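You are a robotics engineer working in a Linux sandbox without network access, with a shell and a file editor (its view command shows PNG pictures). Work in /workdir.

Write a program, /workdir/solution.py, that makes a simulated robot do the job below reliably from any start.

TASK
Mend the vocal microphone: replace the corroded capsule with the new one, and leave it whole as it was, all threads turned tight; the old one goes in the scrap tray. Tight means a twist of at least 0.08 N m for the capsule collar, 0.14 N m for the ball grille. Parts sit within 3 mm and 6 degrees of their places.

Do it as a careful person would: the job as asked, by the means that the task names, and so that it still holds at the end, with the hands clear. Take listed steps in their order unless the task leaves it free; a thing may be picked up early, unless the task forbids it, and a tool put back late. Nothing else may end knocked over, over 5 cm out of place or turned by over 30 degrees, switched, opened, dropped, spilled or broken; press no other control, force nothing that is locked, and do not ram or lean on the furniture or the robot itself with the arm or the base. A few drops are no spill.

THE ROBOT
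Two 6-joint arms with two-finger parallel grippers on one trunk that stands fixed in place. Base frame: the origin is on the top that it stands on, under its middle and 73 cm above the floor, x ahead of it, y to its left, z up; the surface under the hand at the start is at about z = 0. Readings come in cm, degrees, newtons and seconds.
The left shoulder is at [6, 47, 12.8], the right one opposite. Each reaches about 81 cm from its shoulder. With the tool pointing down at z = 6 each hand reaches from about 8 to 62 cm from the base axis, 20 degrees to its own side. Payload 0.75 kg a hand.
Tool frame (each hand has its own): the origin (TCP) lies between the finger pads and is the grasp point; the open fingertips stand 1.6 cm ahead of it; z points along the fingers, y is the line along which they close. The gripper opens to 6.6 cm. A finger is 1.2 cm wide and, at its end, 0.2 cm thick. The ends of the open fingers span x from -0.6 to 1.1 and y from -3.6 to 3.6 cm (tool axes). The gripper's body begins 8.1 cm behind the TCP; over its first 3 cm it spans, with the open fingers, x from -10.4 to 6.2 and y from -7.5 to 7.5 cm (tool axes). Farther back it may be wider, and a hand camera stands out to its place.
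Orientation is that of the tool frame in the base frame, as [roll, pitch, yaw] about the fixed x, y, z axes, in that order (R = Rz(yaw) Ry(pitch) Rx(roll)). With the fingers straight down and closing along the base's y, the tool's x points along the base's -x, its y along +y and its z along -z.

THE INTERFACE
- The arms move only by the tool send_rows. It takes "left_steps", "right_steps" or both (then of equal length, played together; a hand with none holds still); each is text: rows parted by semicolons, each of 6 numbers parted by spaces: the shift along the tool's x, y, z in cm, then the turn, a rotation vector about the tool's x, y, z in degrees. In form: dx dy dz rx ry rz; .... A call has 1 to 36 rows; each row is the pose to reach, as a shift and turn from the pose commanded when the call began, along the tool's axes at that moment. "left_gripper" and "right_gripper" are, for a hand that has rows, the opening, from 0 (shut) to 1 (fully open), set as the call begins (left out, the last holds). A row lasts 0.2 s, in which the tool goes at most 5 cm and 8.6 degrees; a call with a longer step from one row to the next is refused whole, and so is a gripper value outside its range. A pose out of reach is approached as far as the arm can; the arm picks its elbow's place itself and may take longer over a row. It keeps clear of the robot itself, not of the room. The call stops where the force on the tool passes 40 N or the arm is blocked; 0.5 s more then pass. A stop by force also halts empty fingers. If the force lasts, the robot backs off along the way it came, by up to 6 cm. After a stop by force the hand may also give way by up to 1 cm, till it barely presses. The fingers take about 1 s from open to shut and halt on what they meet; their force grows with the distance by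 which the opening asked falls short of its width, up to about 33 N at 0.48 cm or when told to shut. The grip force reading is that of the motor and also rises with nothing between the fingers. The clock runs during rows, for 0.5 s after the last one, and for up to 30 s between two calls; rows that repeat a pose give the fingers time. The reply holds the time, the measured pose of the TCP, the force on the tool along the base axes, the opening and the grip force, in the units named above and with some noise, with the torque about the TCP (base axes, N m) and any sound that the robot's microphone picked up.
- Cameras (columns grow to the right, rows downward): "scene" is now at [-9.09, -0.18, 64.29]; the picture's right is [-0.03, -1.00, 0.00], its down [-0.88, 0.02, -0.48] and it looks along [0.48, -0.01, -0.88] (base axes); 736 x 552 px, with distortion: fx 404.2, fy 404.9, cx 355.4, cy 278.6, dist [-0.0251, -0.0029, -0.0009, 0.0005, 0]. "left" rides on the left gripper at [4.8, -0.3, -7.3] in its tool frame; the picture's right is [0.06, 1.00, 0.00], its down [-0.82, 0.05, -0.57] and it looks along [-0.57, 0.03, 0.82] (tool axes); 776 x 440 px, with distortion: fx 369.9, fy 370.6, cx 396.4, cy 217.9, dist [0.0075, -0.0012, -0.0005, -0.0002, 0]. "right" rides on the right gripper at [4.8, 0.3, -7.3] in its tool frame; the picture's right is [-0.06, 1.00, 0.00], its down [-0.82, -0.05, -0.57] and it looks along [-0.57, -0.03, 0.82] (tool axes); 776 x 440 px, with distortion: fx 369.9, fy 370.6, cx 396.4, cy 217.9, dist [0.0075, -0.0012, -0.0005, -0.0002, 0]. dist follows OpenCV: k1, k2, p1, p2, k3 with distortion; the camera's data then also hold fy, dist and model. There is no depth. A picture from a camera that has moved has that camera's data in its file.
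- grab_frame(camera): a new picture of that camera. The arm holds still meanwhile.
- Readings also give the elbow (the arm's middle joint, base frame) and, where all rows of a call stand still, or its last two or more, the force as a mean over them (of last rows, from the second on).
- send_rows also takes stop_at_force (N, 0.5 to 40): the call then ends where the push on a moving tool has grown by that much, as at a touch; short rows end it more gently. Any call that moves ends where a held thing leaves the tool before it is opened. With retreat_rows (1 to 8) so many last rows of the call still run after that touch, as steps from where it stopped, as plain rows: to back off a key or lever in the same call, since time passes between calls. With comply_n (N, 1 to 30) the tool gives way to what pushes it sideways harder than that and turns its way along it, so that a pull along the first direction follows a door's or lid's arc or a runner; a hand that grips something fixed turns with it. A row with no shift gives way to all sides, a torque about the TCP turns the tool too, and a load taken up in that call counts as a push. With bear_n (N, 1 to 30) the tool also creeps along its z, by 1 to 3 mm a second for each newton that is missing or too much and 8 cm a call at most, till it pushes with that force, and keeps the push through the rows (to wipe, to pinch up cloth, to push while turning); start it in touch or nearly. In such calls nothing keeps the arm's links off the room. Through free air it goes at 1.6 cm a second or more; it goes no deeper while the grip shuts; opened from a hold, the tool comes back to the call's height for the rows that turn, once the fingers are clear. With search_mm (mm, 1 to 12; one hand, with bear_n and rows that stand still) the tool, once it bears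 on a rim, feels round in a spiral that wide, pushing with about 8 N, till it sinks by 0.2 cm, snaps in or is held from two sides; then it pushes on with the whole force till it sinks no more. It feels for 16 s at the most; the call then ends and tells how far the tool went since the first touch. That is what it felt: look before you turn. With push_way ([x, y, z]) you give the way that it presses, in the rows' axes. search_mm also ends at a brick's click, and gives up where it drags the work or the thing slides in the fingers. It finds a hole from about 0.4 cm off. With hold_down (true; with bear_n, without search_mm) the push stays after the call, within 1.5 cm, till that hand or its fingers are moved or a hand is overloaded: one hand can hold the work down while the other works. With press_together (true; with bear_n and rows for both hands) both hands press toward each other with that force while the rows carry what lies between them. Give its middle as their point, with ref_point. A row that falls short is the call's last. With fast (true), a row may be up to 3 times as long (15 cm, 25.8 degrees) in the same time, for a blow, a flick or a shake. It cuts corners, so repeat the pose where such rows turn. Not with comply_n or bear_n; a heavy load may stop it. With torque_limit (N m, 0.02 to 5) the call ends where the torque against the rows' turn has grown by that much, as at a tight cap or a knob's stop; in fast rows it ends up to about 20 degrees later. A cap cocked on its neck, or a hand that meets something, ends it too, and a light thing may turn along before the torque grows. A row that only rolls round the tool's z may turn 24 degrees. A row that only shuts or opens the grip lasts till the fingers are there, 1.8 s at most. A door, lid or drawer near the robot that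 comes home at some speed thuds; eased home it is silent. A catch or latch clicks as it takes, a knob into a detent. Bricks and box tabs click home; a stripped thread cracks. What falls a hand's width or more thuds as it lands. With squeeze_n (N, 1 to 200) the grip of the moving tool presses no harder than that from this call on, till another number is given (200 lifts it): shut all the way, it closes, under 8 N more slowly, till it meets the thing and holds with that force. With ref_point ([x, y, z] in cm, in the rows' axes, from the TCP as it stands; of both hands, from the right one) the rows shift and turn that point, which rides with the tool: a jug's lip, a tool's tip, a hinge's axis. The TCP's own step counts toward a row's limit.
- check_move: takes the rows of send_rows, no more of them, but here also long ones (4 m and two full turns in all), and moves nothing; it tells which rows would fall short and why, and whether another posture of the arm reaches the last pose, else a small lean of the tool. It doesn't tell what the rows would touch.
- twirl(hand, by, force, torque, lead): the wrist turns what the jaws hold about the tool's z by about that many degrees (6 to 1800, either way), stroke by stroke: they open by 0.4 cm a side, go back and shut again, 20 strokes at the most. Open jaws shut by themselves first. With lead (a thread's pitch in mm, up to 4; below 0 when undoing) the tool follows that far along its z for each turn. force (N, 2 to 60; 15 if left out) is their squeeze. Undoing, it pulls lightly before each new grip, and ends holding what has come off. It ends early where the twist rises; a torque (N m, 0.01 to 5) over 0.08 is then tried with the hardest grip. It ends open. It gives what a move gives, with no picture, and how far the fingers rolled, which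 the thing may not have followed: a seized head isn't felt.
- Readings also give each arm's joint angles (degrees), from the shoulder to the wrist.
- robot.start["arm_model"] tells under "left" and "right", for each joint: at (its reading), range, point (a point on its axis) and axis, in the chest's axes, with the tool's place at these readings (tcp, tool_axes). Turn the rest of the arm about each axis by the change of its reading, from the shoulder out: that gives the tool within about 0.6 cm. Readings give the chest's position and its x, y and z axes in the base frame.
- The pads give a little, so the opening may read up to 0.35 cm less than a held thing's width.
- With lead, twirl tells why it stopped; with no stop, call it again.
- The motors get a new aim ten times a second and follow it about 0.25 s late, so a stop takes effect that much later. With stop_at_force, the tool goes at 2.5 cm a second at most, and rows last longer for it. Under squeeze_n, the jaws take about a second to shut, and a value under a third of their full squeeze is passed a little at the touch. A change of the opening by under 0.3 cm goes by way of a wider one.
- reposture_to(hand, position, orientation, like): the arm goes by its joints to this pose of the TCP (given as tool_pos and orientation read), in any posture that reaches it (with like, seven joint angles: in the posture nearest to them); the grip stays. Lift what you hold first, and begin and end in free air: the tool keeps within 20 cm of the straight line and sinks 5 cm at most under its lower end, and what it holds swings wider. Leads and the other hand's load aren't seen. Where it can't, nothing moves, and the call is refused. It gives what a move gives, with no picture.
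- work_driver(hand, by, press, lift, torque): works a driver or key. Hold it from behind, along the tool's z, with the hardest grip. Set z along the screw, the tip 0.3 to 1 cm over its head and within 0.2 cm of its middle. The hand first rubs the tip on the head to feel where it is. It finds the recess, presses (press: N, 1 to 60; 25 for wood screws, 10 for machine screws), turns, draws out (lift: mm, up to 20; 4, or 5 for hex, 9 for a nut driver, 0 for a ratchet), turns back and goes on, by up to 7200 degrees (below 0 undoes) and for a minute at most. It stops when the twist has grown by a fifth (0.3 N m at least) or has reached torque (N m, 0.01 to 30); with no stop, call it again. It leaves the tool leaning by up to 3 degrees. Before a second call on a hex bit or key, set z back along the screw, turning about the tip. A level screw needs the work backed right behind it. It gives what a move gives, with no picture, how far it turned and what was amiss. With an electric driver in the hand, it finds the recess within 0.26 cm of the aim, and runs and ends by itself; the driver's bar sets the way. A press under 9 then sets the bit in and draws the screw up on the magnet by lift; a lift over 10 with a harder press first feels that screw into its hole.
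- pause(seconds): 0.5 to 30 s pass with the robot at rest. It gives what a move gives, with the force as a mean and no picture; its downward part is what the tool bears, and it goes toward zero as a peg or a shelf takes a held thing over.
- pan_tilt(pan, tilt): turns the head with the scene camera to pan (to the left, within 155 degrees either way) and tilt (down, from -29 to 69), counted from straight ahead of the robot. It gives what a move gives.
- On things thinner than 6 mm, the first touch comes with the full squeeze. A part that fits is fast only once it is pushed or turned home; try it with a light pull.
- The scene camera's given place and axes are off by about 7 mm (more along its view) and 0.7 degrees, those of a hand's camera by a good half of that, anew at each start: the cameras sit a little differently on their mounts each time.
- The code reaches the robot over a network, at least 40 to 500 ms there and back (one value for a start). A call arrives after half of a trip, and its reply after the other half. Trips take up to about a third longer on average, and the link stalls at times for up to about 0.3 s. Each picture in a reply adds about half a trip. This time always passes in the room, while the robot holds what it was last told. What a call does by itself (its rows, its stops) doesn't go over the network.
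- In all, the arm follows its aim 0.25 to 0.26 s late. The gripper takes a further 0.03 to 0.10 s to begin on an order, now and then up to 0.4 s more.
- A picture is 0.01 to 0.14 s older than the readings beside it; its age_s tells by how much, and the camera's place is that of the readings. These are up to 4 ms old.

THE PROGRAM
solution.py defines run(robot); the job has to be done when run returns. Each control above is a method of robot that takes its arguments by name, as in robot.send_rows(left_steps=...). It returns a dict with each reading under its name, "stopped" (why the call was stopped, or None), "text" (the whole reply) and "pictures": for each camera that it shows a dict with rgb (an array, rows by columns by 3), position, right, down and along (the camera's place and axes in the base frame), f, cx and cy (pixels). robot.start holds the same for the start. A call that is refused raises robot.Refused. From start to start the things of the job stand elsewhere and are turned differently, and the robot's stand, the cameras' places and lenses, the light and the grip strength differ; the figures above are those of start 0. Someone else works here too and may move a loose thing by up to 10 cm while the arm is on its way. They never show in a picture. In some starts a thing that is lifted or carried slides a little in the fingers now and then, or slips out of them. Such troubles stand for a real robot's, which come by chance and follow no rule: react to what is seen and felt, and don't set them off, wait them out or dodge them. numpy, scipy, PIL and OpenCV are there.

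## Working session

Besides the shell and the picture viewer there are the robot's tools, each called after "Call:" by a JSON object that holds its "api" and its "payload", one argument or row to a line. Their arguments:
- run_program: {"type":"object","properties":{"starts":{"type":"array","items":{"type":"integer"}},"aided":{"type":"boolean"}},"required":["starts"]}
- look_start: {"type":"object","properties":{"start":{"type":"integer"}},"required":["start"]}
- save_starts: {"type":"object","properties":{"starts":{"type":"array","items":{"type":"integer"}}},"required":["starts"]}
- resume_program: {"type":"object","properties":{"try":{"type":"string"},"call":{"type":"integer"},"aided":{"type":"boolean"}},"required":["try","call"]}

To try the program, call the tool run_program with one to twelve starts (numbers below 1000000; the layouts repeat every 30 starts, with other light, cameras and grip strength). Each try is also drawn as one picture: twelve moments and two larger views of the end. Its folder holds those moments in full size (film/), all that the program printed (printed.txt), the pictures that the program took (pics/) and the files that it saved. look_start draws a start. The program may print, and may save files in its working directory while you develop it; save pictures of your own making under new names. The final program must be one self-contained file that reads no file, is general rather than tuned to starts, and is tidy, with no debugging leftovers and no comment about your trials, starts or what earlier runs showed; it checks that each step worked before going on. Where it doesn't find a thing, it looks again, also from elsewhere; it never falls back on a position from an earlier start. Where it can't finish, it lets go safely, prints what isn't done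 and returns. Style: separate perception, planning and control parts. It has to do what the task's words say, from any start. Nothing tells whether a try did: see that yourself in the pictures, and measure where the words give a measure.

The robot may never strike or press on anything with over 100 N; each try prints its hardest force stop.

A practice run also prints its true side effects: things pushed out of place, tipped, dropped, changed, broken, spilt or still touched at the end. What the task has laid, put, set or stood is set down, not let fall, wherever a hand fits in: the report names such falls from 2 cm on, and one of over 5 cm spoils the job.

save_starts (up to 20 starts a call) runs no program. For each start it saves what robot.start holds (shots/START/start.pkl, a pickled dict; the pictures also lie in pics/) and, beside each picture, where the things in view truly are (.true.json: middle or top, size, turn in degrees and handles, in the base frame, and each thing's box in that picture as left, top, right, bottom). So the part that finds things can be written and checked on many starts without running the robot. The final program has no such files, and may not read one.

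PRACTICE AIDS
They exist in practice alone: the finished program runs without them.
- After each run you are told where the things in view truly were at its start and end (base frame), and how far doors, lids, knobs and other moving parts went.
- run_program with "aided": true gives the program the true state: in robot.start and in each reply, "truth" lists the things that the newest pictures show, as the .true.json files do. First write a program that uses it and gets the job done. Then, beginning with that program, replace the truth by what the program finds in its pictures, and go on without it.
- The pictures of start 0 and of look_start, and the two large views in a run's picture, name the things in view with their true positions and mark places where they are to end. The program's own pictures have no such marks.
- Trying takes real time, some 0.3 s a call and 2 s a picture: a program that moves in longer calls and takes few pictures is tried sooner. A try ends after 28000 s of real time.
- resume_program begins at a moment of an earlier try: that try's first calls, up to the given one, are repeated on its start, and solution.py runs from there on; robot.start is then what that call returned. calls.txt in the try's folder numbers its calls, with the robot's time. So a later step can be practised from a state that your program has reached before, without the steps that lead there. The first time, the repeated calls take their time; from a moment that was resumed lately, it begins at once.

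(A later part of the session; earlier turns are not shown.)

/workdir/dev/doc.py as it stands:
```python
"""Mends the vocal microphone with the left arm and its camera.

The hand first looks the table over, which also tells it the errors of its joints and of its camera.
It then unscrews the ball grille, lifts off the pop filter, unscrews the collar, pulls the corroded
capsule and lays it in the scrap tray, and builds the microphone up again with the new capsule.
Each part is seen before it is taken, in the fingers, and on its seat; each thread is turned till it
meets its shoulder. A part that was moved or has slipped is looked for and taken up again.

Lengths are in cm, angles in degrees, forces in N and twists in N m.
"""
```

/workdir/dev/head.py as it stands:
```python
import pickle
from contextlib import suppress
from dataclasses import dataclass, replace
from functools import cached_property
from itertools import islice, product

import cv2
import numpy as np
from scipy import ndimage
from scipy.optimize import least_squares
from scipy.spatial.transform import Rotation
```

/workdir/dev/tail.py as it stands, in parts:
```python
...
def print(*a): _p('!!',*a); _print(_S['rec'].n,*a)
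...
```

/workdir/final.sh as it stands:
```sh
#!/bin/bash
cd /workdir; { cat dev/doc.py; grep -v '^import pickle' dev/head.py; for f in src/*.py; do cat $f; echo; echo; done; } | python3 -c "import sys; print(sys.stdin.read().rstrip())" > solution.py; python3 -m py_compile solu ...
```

View /workdir/dev/s1.png

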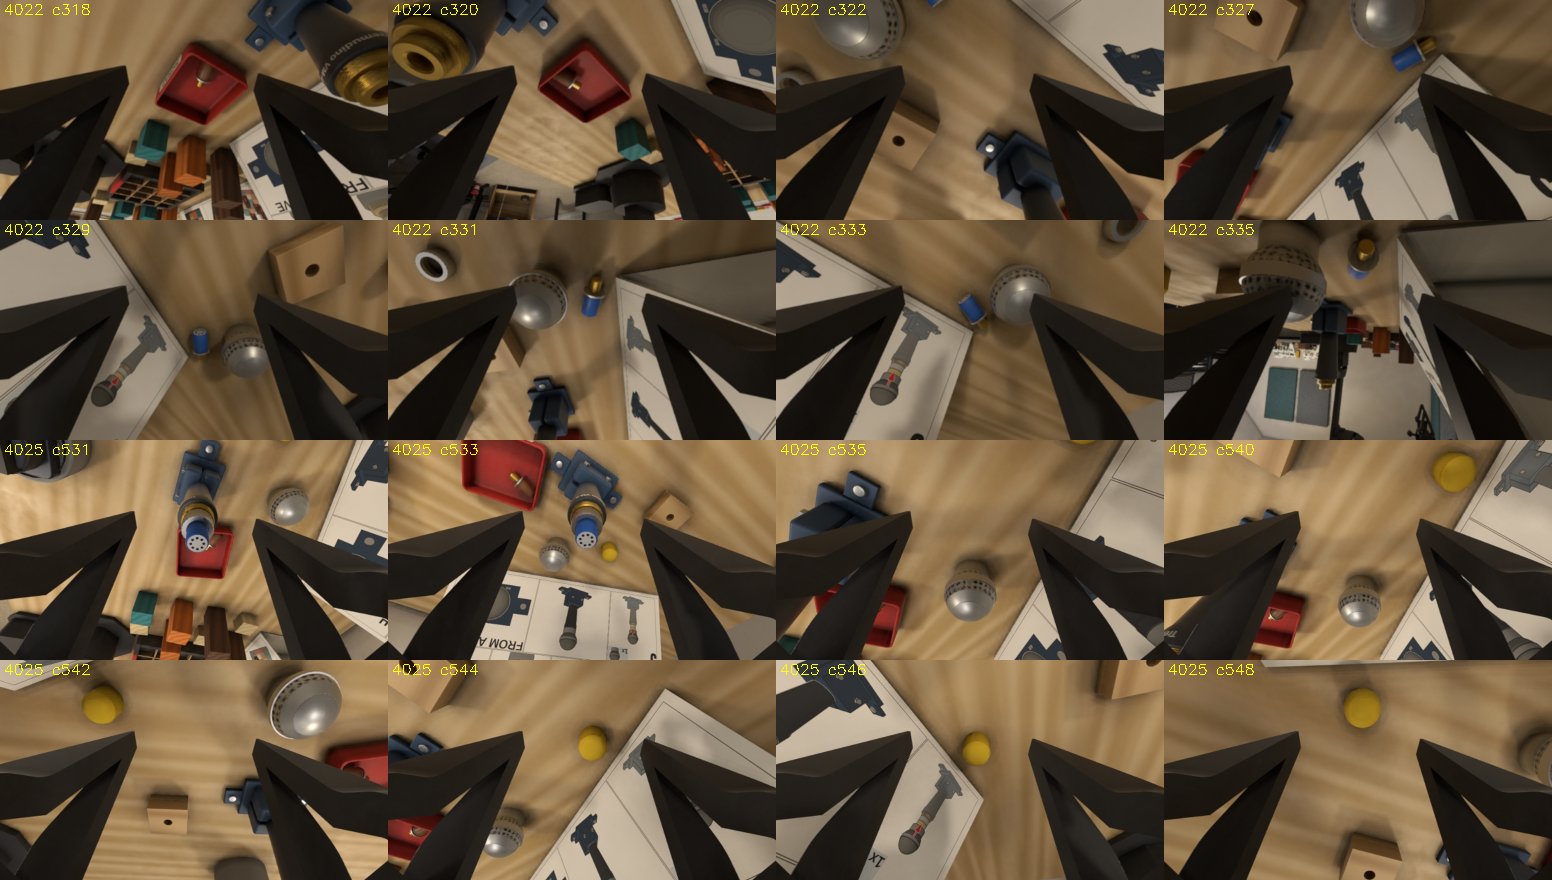

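Call:
{"api": "run_program", "payload": {
  "starts": [4036,4066,4096],
  "aided": true
}}

```text
start 4036: the program ran to its end; ended at 1054 s after 755 calls; force stops 0; side effects: none; picture: runs/042_start4036/film.png
truly, at the start (base frame, cm): new capsule middle [23.8, -1.2, 2.0], turned -126.0 degrees; ball grille middle [19.8, 0.0, 15.1], turned -90.0 degrees; scrap tray top [12.3, -12.2, 0.4], turned -55.0 degrees; microphone leaflet middle [41.9, 11.9, 13.3], turned -86.0 degrees; extra long block middle [40.8, -35.5, 5.3], turned -91.0 degrees; diffuser leaflet middle [56.7, -52.0, 13.3], turned -90.0 degrees; short block middle [32.8, -35.5, 1.5], turned -91.0 degrees; capsule stand middle [16.8, 13.0, 1.3], turned -90.0 degrees; diffuser frame middle [27.3, -52.0, 1.6], turned -90.0 degrees; long block middle [24.8, -35.5, 4.0], turned -83.0 degrees; extra long block middle [32.8, -27.5, 5.3], turned -85.0 degrees; short block middle [40.8, -27.5, 1.5], turned -94.0 degrees; long block middle [24.8, -27.5, 4.0], turned -94.0 degrees; medium block middle [24.8, -68.5, 2.8], turned -99.0 degrees; short block middle [16.8, -35.5, 1.5], turned -83.0 degrees; scrap tray middle [12.3, -12.2, 1.4], turned -55.0 degrees
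truly, at the end (base frame, cm): ball grille middle [19.8, 0.0, 15.1], turned -16.0 degrees; corroded capsule middle [12.5, -8.8, 1.4], turned 116.0 degrees; scrap tray top [12.2, -12.1, 0.4], turned -55.0 degrees; capsule stand middle [16.8, 13.0, 1.3], turned -90.0 degrees; extra long block middle [40.8, -35.5, 5.3], turned -91.0 degrees; diffuser leaflet middle [56.7, -52.0, 13.3], turned -90.0 degrees; microphone leaflet middle [41.9, 11.9, 13.3], turned -86.0 degrees; short block middle [32.8, -35.5, 1.5], turned -91.0 degrees; diffuser frame middle [27.3, -52.0, 1.6], turned -90.0 degrees; long block middle [24.8, -35.5, 4.0], turned -83.0 degrees; extra long block middle [32.8, -27.5, 5.3], turned -85.0 degrees; short block middle [40.8, -27.5, 1.5], turned -94.0 degrees; long block middle [24.8, -27.5, 4.0], turned -94.0 degrees; medium block middle [24.8, -68.5, 2.8], turned -99.0 degrees; short block middle [16.8, -35.5, 1.5], turned -83.0 degrees; medium block middle [16.8, -27.5, 2.8], turned -88.0 degrees
755 The microphone is mended and the corroded capsule is in the scrap tray.
755 END real 678s cpu 45s ['new', 'collar', 'filter', 'grille'] True

start 4066: the program ran to its end; ended at 889 s after 700 calls; force stops 0; side effects: none; picture: runs/042_start4066/film.png
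truly, at the start (base frame, cm): new capsule middle [23.8, -1.2, 2.0], turned -126.0 degrees; ball grille middle [19.8, 0.0, 15.1], turned -90.0 degrees; scrap tray top [12.3, -12.2, 0.4], turned -55.0 degrees; microphone leaflet middle [41.9, 11.9, 13.3], turned -86.0 degrees; extra long block middle [40.8, -35.5, 5.3], turned -91.0 degrees; diffuser leaflet middle [56.7, -52.0, 13.3], turned -90.0 degrees; capsule stand middle [16.8, 13.0, 1.3], turned -90.0 degrees; short block middle [32.8, -35.5, 1.5], turned -91.0 degrees; diffuser frame middle [27.3, -52.0, 1.6], turned -90.0 degrees; long block middle [24.8, -35.5, 4.0], turned -83.0 degrees; extra long block middle [32.8, -27.5, 5.3], turned -85.0 degrees; short block middle [40.8, -27.5, 1.5], turned -94.0 degrees; long block middle [24.8, -27.5, 4.0], turned -94.0 degrees; medium block middle [24.8, -68.5, 2.8], turned -99.0 degrees; short block middle [16.8, -35.5, 1.5], turned -83.0 degrees; scrap tray middle [12.3, -12.2, 1.4], turned -55.0 degrees
truly, at the end (base frame, cm): ball grille middle [19.8, 0.0, 15.1], turned 120.0 degrees; corroded capsule middle [12.7, -9.2, 1.4], turned 127.0 degrees; scrap tray top [12.3, -12.2, 0.4], turned -55.0 degrees; capsule stand middle [16.8, 13.0, 1.3], turned -90.0 degrees; extra long block middle [40.8, -35.5, 5.3], turned -91.0 degrees; diffuser leaflet middle [56.7, -52.0, 13.3], turned -90.0 degrees; microphone leaflet middle [41.9, 11.9, 13.3], turned -86.0 degrees; short block middle [32.8, -35.5, 1.5], turned -91.0 degrees; diffuser frame middle [27.3, -52.0, 1.6], turned -90.0 degrees; long block middle [24.8, -35.5, 4.0], turned -83.0 degrees; extra long block middle [32.8, -27.5, 5.3], turned -85.0 degrees; short block middle [40.8, -27.5, 1.5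], turned -94.0 degrees; long block middle [24.8, -27.5, 4.0], turned -94.0 degrees; medium block middle [24.8, -68.5, 2.8], turned -99.0 degrees; short block middle [16.8, -35.5, 1.5], turned -83.0 degrees; medium block middle [16.8, -27.5, 2.8], turned -88.0 degrees
700 The microphone is mended and the corroded capsule is in the scrap tray.
700 END real 615s cpu 44s ['new', 'collar', 'filter', 'grille'] True

start 4096: the program ran to its end; ended at 893 s after 697 calls; force stops 0; side effects: none; picture: runs/042_start4096/film.png
truly, at the start (base frame, cm): new capsule middle [23.8, -1.2, 2.0], turned -126.0 degrees; ball grille middle [19.8, 0.0, 15.1], turned -90.0 degrees; scrap tray top [12.3, -12.2, 0.4], turned -55.0 degrees; microphone leaflet middle [41.9, 11.9, 13.3], turned -86.0 degrees; extra long block middle [40.8, -35.5, 5.3], turned -91.0 degrees; diffuser leaflet middle [56.7, -52.0, 13.3], turned -90.0 degrees; short block middle [32.8, -35.5, 1.5], turned -91.0 degrees; diffuser frame middle [27.3, -52.0, 1.6], turned -90.0 degrees; capsule stand middle [16.8, 13.0, 1.3], turned -90.0 degrees; long block middle [24.8, -35.5, 4.0], turned -83.0 degrees; extra long block middle [32.8, -27.5, 5.3], turned -85.0 degrees; short block middle [40.8, -27.5, 1.5], turned -94.0 degrees; long block middle [24.8, -27.5, 4.0], turned -94.0 degrees; medium block middle [24.8, -68.5, 2.8], turned -99.0 degrees; short block middle [16.8, -35.5, 1.5], turned -83.0 degrees; scrap tray middle [12.3, -12.2, 1.4], turned -55.0 degrees
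truly, at the end (base frame, cm): ball grille middle [19.8, 0.0, 15.1], turned -17.0 degrees; corroded capsule middle [12.8, -9.6, 1.4], turned 115.0 degrees; scrap tray top [12.3, -12.3, 0.4], turned -55.0 degrees; capsule stand middle [16.8, 13.0, 1.3], turned -90.0 degrees; extra long block middle [40.8, -35.5, 5.3], turned -91.0 degrees; diffuser leaflet middle [56.7, -52.0, 13.3], turned -90.0 degrees; microphone leaflet middle [41.9, 11.9, 13.3], turned -86.0 degrees; short block middle [32.8, -35.5, 1.5], turned -91.0 degrees; diffuser frame middle [27.3, -52.0, 1.6], turned -90.0 degrees; long block middle [24.8, -35.5, 4.0], turned -83.0 degrees; extra long block middle [32.8, -27.5, 5.3], turned -85.0 degrees; short block middle [40.8, -27.5, 1.5], turned -94.0 degrees; long block middle [24.8, -27.5, 4.0], turned -94.0 degrees; medium block middle [24.8, -68.5, 2.8], turned -99.0 degrees; short block middle [16.8, -35.5, 1.5], turned -83.0 degrees; medium block middle [16.8, -27.5, 2.8], turned -88.0 degrees
697 The microphone is mended and the corroded capsule is in the scrap tray.
697 END real 607s cpu 40s ['new', 'collar', 'filter', 'grille'] True
```

```bash
cd /workdir && cp dev/final_041.py solution.py; for r in runs/042_*; do echo == $r; awk '/take new/{p=1} /secure new/{p=0} p' $r/trace.txt | cut -c1-170; grep twists $r/trace.txt | awk '{print $1,$(NF-1),$NF}'; done; awk '/take new/{p=1} /secure new/{p=0} p' runs/030_start16/trace.txt | cut -c1-170 | head -12
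```

```text
== runs/042_start4036
 331 take new
 331  pick new [22.69 -1.88 -0.03]z[0. 0. 1.]
 333   find_again new [22.66 -1.88 -0.04]z[0. 0. 1.] sup 0.71 err[ 0.13 -0.22 -0.07] tilt 0/0 0.1s
 346    creep 8.54->3.92 True err [ 0.06 -0.09  0.13] F [ 4.  -7.6 -0.1] n 10
 355    creep 3.99->5.19 True err [ 0.03 -0.09  0.13] F [ 0.6 -3.2 -3.3] n 4
 360    creep 5.31->7.96 True err [-0.07  0.09 -0.05] F [-1.7  1.2 -2.1] n 5
 361   find_held new [1.39 0.14 3.7 ]z[-0.32 -0.01 -0.95] sup 0.72 err[ 0.16 -0.27  0.02] tilt 1/1 0.2s
 361 fitting -> -75 0.0s
 361 fit new -75
 361  slide_on -75 [0. 0.]
 363   find_held new [1.37 0.16 3.74]z[-0.32 -0.01 -0.95] sup 0.71 err[ 0.07 -0.24  0.05] tilt 1/0 0.2s
 366    creep 18.86->18.08 True err [0.   0.07 0.08] F [ 0.2 -1.1  1.5] n 2
 374   SOUND ['heard: snap']
 375    creep 18.07->15.58 False err [ 0.   -0.03  0.89] F [-0.6  1.5 11.5] n 7
 383    creep 16.44->22.11 True err [-0.07 -0.07 -0.1 ] F [ 0.3 -2.6 -2.8] n 6
544 0.23, 0.38]
745 0.3, 0.62]
== runs/042_start4066
 334 take new
 334  pick new [22.55 -2.   -0.06]z[0. 0. 1.]
 336   find_again new [22.58 -2.   -0.08]z[0. 0. 1.] sup 0.71 err[ 0.19 -0.3  -0.1 ] tilt 0/0 0.1s
 345    creep 8.24->3.70 True err [ 0.14 -0.01 -0.  ] F [0.8 1.1 2.2] n 7
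 353    creep 3.91->5.11 True err [ 0.   -0.04  0.27] F [-3.9  9.9 -0.6] n 4
 358    creep 5.38->7.77 True err [ 0.03 -0.11  0.47] F [-0.2  0.6 -4. ] n 5
 359   find_held new [ 1.54 -0.02  3.6 ]z[-0.32 -0.   -0.95] sup 0.70 err[ 0.22 -0.35 -0.05] tilt 0/1 0.1s
 359 fitting -> -75 0.0s
 359 fit new -75
 359  slide_on -75 [0. 0.]
 362   find_held new [1.51 0.03 3.62]z[-0.31 -0.01 -0.95] sup 0.71 err[ 0.11 -0.38 -0.05] tilt 1/0 0.2s
 366    creep 19.05->18.02 True err [-0.03 -0.03  0.04] F [ 0.5 -1.5 -0.9] n 3
 372   SOUND ['heard: snap']
 373    creep 18.06->15.52 False err [ 0.04 -0.01  0.87] F [ 0.3  0.5 11.5] n 7
 382    creep 16.32->22.03 True err [0.   0.03 0.02] F [ 0.6 -1.2 -3. ] n 7
505 0.28, 0.4]
690 0.26, 0.42]
== runs/042_start4096
 310 take new
 310  pick new [22.8  -1.97  0.03]z[0. 0. 1.]
 313   find_again new [22.82 -1.98  0.  ]z[0. 0. 1.] sup 0.72 err[ 0.22 -0.36 -0.02] tilt 0/0 0.1s
 323    creep 8.77->3.96 True err [-0.03 -0.01 -0.17] F [-0.2  2.4  1.3] n 8
 329    creep 4.01->5.21 True err [-0.02 -0.05 -0.11] F [ 1.  -1.4 -3.9] n 3
 335    creep 5.10->7.96 True err [0.04 0.01 0.11] F [-0.5  0.1 -3.7] n 6
 336   find_held new [0.81 0.01 3.9 ]z[-0.22  0.   -0.97] sup 0.70 err[ 0.16 -0.36  0.03] tilt 1/0 0.2s
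 336 fitting -> -75 0.0s
 336 fit new -75
 336  slide_on -75 [0. 0.]
 338   find_held new [0.79 0.04 3.92]z[-0.22 -0.   -0.98] sup 0.70 err[ 0.08 -0.42 -0.03] tilt 0/1 0.2s
 342    creep 19.17->18.09 True err [-0.02  0.06 -0.08] F [-0.1 -3.1  2.5] n 3
 350    creep 18.04->15.59 False err [-0.01 -0.11  2.03] F [ 1.  -1.9 12. ] n 3
 352   SOUND ['heard: snap']
 353    creep 16.79->15.59 False err [-0.06  0.06  0.93] F [ 0.1  1.3 10.7] n 2
 362    creep 16.52->22.37 True err [-0.03  0.03  0.13] F [ 0.8 -2.  -2.9] n 7
493 0.15, 0.35]
687 0.4, 0.59]
 298 take new
 298  pick new [22.54 -1.94 -0.05]z[0. 0. 1.]
 301   find_again new [22.55 -1.93 -0.03]z[0. 0. 1.] sup 0.69 err[ 0.15 -0.24 -0.05] tilt 0/0 0.2s
 312    creep 8.34->3.75 True err [ 0.07 -0.06  0.1 ] F [ 1.3 -2.   2.3] n 8
 320    creep 3.76->4.96 True err [ 0.03 -0.03  0.11] F [ 2.2 -6.7 -2.9] n 4
 325    creep 5.07->7.77 True err [0.04 0.04 0.05] F [ 0.3 -1.9 -4.2] n 5
 326   find_held new [ 1.5  -0.02  3.53]z[-0.32  0.01 -0.95] sup 0.65 err[ 0.21 -0.27  0.02] tilt 1/0 0.2s
 326 fitting -> -75 0.0s
 326 fit new -75
 326  slide_on -75 [0. 0.]
 328   find_held new [1.46 0.04 3.58]z[-0.31 -0.   -0.95] sup 0.67 err[ 0.06 -0.3  -0.08] tilt 1/1 0.2s
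 328   find_handle [-0.    0.01]
```

```bash
cd /workdir && sed -n 340,357p runs/041_start4036/calls.txt; cat > solution.py <<'E'
def run(robot):
    r = robot.grab_frame(camera="left")
    s = robot.start
    print(s["left_tool_pos"], s["left_orientation"], s["left_gripper_width"], s["left_ft_force"])
    print([t for t in r.get("truth", []) if t["name"] == "new capsule"])
E
```

```text
340 483.2 s grab_frame
341 492.7 s send_rows
342 492.9 s grab_frame
343 494.6 s send_rows
344 495.5 s send_rows
345 496.4 s send_rows
346 497.4 s send_rows
347 498.3 s send_rows
348 499.2 s send_rows
349 500.1 s send_rows
350 501.1 s send_rows
351 502.0 s send_rows
352 502.9 s send_rows
353 503.8 s send_rows
354 505.4 s send_rows
355 507.6 s pause
356 508.8 s send_rows
357 509.7 s send_rows
```

Call:
{"api": "resume_program", "payload": {
  "try": "041_start4036",
  "call": 345,
  "aided": true
}}

```text
start 4036: the program ran to its end; ended at 497 s after 1 calls; force stops 0; side effects: none; picture: runs/043_start4036/film.png
truly, at the start (base frame, cm): new capsule middle [23.8, -1.2, 2.0], turned -126.0 degrees; ball grille middle [19.8, 0.0, 15.1], turned -90.0 degrees; scrap tray top [12.3, -12.2, 0.4], turned -55.0 degrees; microphone leaflet middle [41.9, 11.9, 13.3], turned -86.0 degrees; extra long block middle [40.8, -35.5, 5.3], turned -91.0 degrees; diffuser leaflet middle [56.7, -52.0, 13.3], turned -90.0 degrees; short block middle [32.8, -35.5, 1.5], turned -91.0 degrees; capsule stand middle [16.8, 13.0, 1.3], turned -90.0 degrees; diffuser frame middle [27.3, -52.0, 1.6], turned -90.0 degrees; long block middle [24.8, -35.5, 4.0], turned -83.0 degrees; extra long block middle [32.8, -27.5, 5.3], turned -85.0 degrees; short block middle [40.8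, -27.5, 1.5], turned -94.0 degrees; long block middle [24.8, -27.5, 4.0], turned -94.0 degrees; medium block middle [24.8, -68.5, 2.8], turned -99.0 degrees; short block middle [16.8, -35.5, 1.5], turned -83.0 degrees; scrap tray middle [12.3, -12.2, 1.4], turned -55.0 degrees
truly, at the end (base frame, cm): pop filter middle [8.6, 18.4, 1.5], turned -104.0 degrees; new capsule middle [26.1, -6.3, 1.0], turned -158.0 degrees; capsule collar middle [16.4, 23.7, 0.7], turned 1.0 degrees; ball grille middle [24.5, 18.7, 2.9], turned 16.0 degrees; corroded capsule middle [12.5, -9.2, 1.4], turned 116.0 degrees; scrap tray top [12.3, -12.1, 0.4], turned -55.0 degrees; capsule stand middle [16.8, 13.0, 1.3], turned -90.0 degrees; scrap tray middle [12.3, -12.1, 1.4], turned -55.0 degrees; microphone leaflet middle [41.9, 11.9, 13.3], turned -86.0 degrees; extra long block middle [40.8, -35.5, 5.3], turned -91.0 degrees; long block middle [24.8, -27.5, 4.0], turned -94.0 degrees; diffuser leaflet middle [56.7, -52.0, 13.3], turned -90.0 degrees; extra long block middle [32.8, -27.5, 5.3], turned -85.0 degrees; medium block middle [16.8, -27.5, 2.8], turned -88.0 degrees; short block middle [32.8, -35.5, 1.5], turned -91.0 degrees; diffuser frame middle [27.3, -52.0, 1.6], turned -90.0 degrees
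[25.35, -1.05, 6.82] [-176.7, 14.1, 3.1] 3.53 [6.0, -11.3, 0.1]
[{'name': 'new capsule', 'centre': [26.1, -6.3, 1.0], 'size': [2.2, 2.2, 3.9], 'yaw': -158.0, 'tilt': 95, 'foot_top_z': [-0.6, 2.7]}]
```

Call:
{"api": "resume_program", "payload": {
  "try": "041_start4036",
  "call": 353,
  "aided": true
}}

```text
start 4036: the program ran to its end; ended at 504 s after 1 calls; force stops 0; side effects: none; picture: runs/044_start4036/film.png
truly, at the start (base frame, cm): new capsule middle [23.8, -1.2, 2.0], turned -126.0 degrees; ball grille middle [19.8, 0.0, 15.1], turned -90.0 degrees; scrap tray top [12.3, -12.2, 0.4], turned -55.0 degrees; microphone leaflet middle [41.9, 11.9, 13.3], turned -86.0 degrees; extra long block middle [40.8, -35.5, 5.3], turned -91.0 degrees; diffuser leaflet middle [56.7, -52.0, 13.3], turned -90.0 degrees; short block middle [32.8, -35.5, 1.5], turned -91.0 degrees; capsule stand middle [16.8, 13.0, 1.3], turned -90.0 degrees; diffuser frame middle [27.3, -52.0, 1.6], turned -90.0 degrees; long block middle [24.8, -35.5, 4.0], turned -83.0 degrees; extra long block middle [32.8, -27.5, 5.3], turned -85.0 degrees; short block middle [40.8, -27.5, 1.5], turned -94.0 degrees; long block middle [24.8, -27.5, 4.0], turned -94.0 degrees; medium block middle [24.8, -68.5, 2.8], turned -99.0 degrees; short block middle [16.8, -35.5, 1.5], turned -83.0 degrees; scrap tray middle [12.3, -12.2, 1.4], turned -55.0 degrees
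truly, at the end (base frame, cm): pop filter middle [8.6, 18.4, 1.5], turned -104.0 degrees; new capsule middle [26.1, -6.3, 1.0], turned -158.0 degrees; capsule collar middle [16.4, 23.7, 0.7], turned 1.0 degrees; ball grille middle [24.5, 18.7, 2.9], turned 16.0 degrees; corroded capsule middle [12.5, -9.2, 1.4], turned 116.0 degrees; scrap tray top [12.3, -12.1, 0.4], turned -55.0 degrees; capsule stand middle [16.8, 13.0, 1.3], turned -90.0 degrees; scrap tray middle [12.3, -12.1, 1.4], turned -55.0 degrees; microphone leaflet middle [41.9, 11.9, 13.3], turned -86.0 degrees; long block middle [24.8, -27.5, 4.0], turned -94.0 degrees; extra long block middle [40.8, -35.5, 5.3], turned -91.0 degrees; diffuser leaflet middle [56.7, -52.0, 13.3], turned -90.0 degrees; medium block middle [16.8, -27.5, 2.8], turned -88.0 degrees; extra long block middle [32.8, -27.5, 5.3], turned -85.0 degrees; short block middle [32.8, -35.5, 1.5], turned -91.0 degrees; diffuser frame middle [27.3, -52.0, 1.6], turned -90.0 degrees
[23.88, -1.09, 3.09] [-176.7, 14.3, 2.7] 3.53 [-0.1, 0.3, -2.6]
[{'name': 'new capsule', 'centre': [26.1, -6.3, 1.0], 'size': [2.2, 2.2, 3.9], 'yaw': -158.0, 'tilt': 95, 'foot_top_z': [-0.6, 2.7]}]
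```

```bash
cd /workdir && ./final.sh && cmp solution.py dev/final_041.py && cmp solution.py runs/041_start4020/solution.py && echo same
```

```text
same
```

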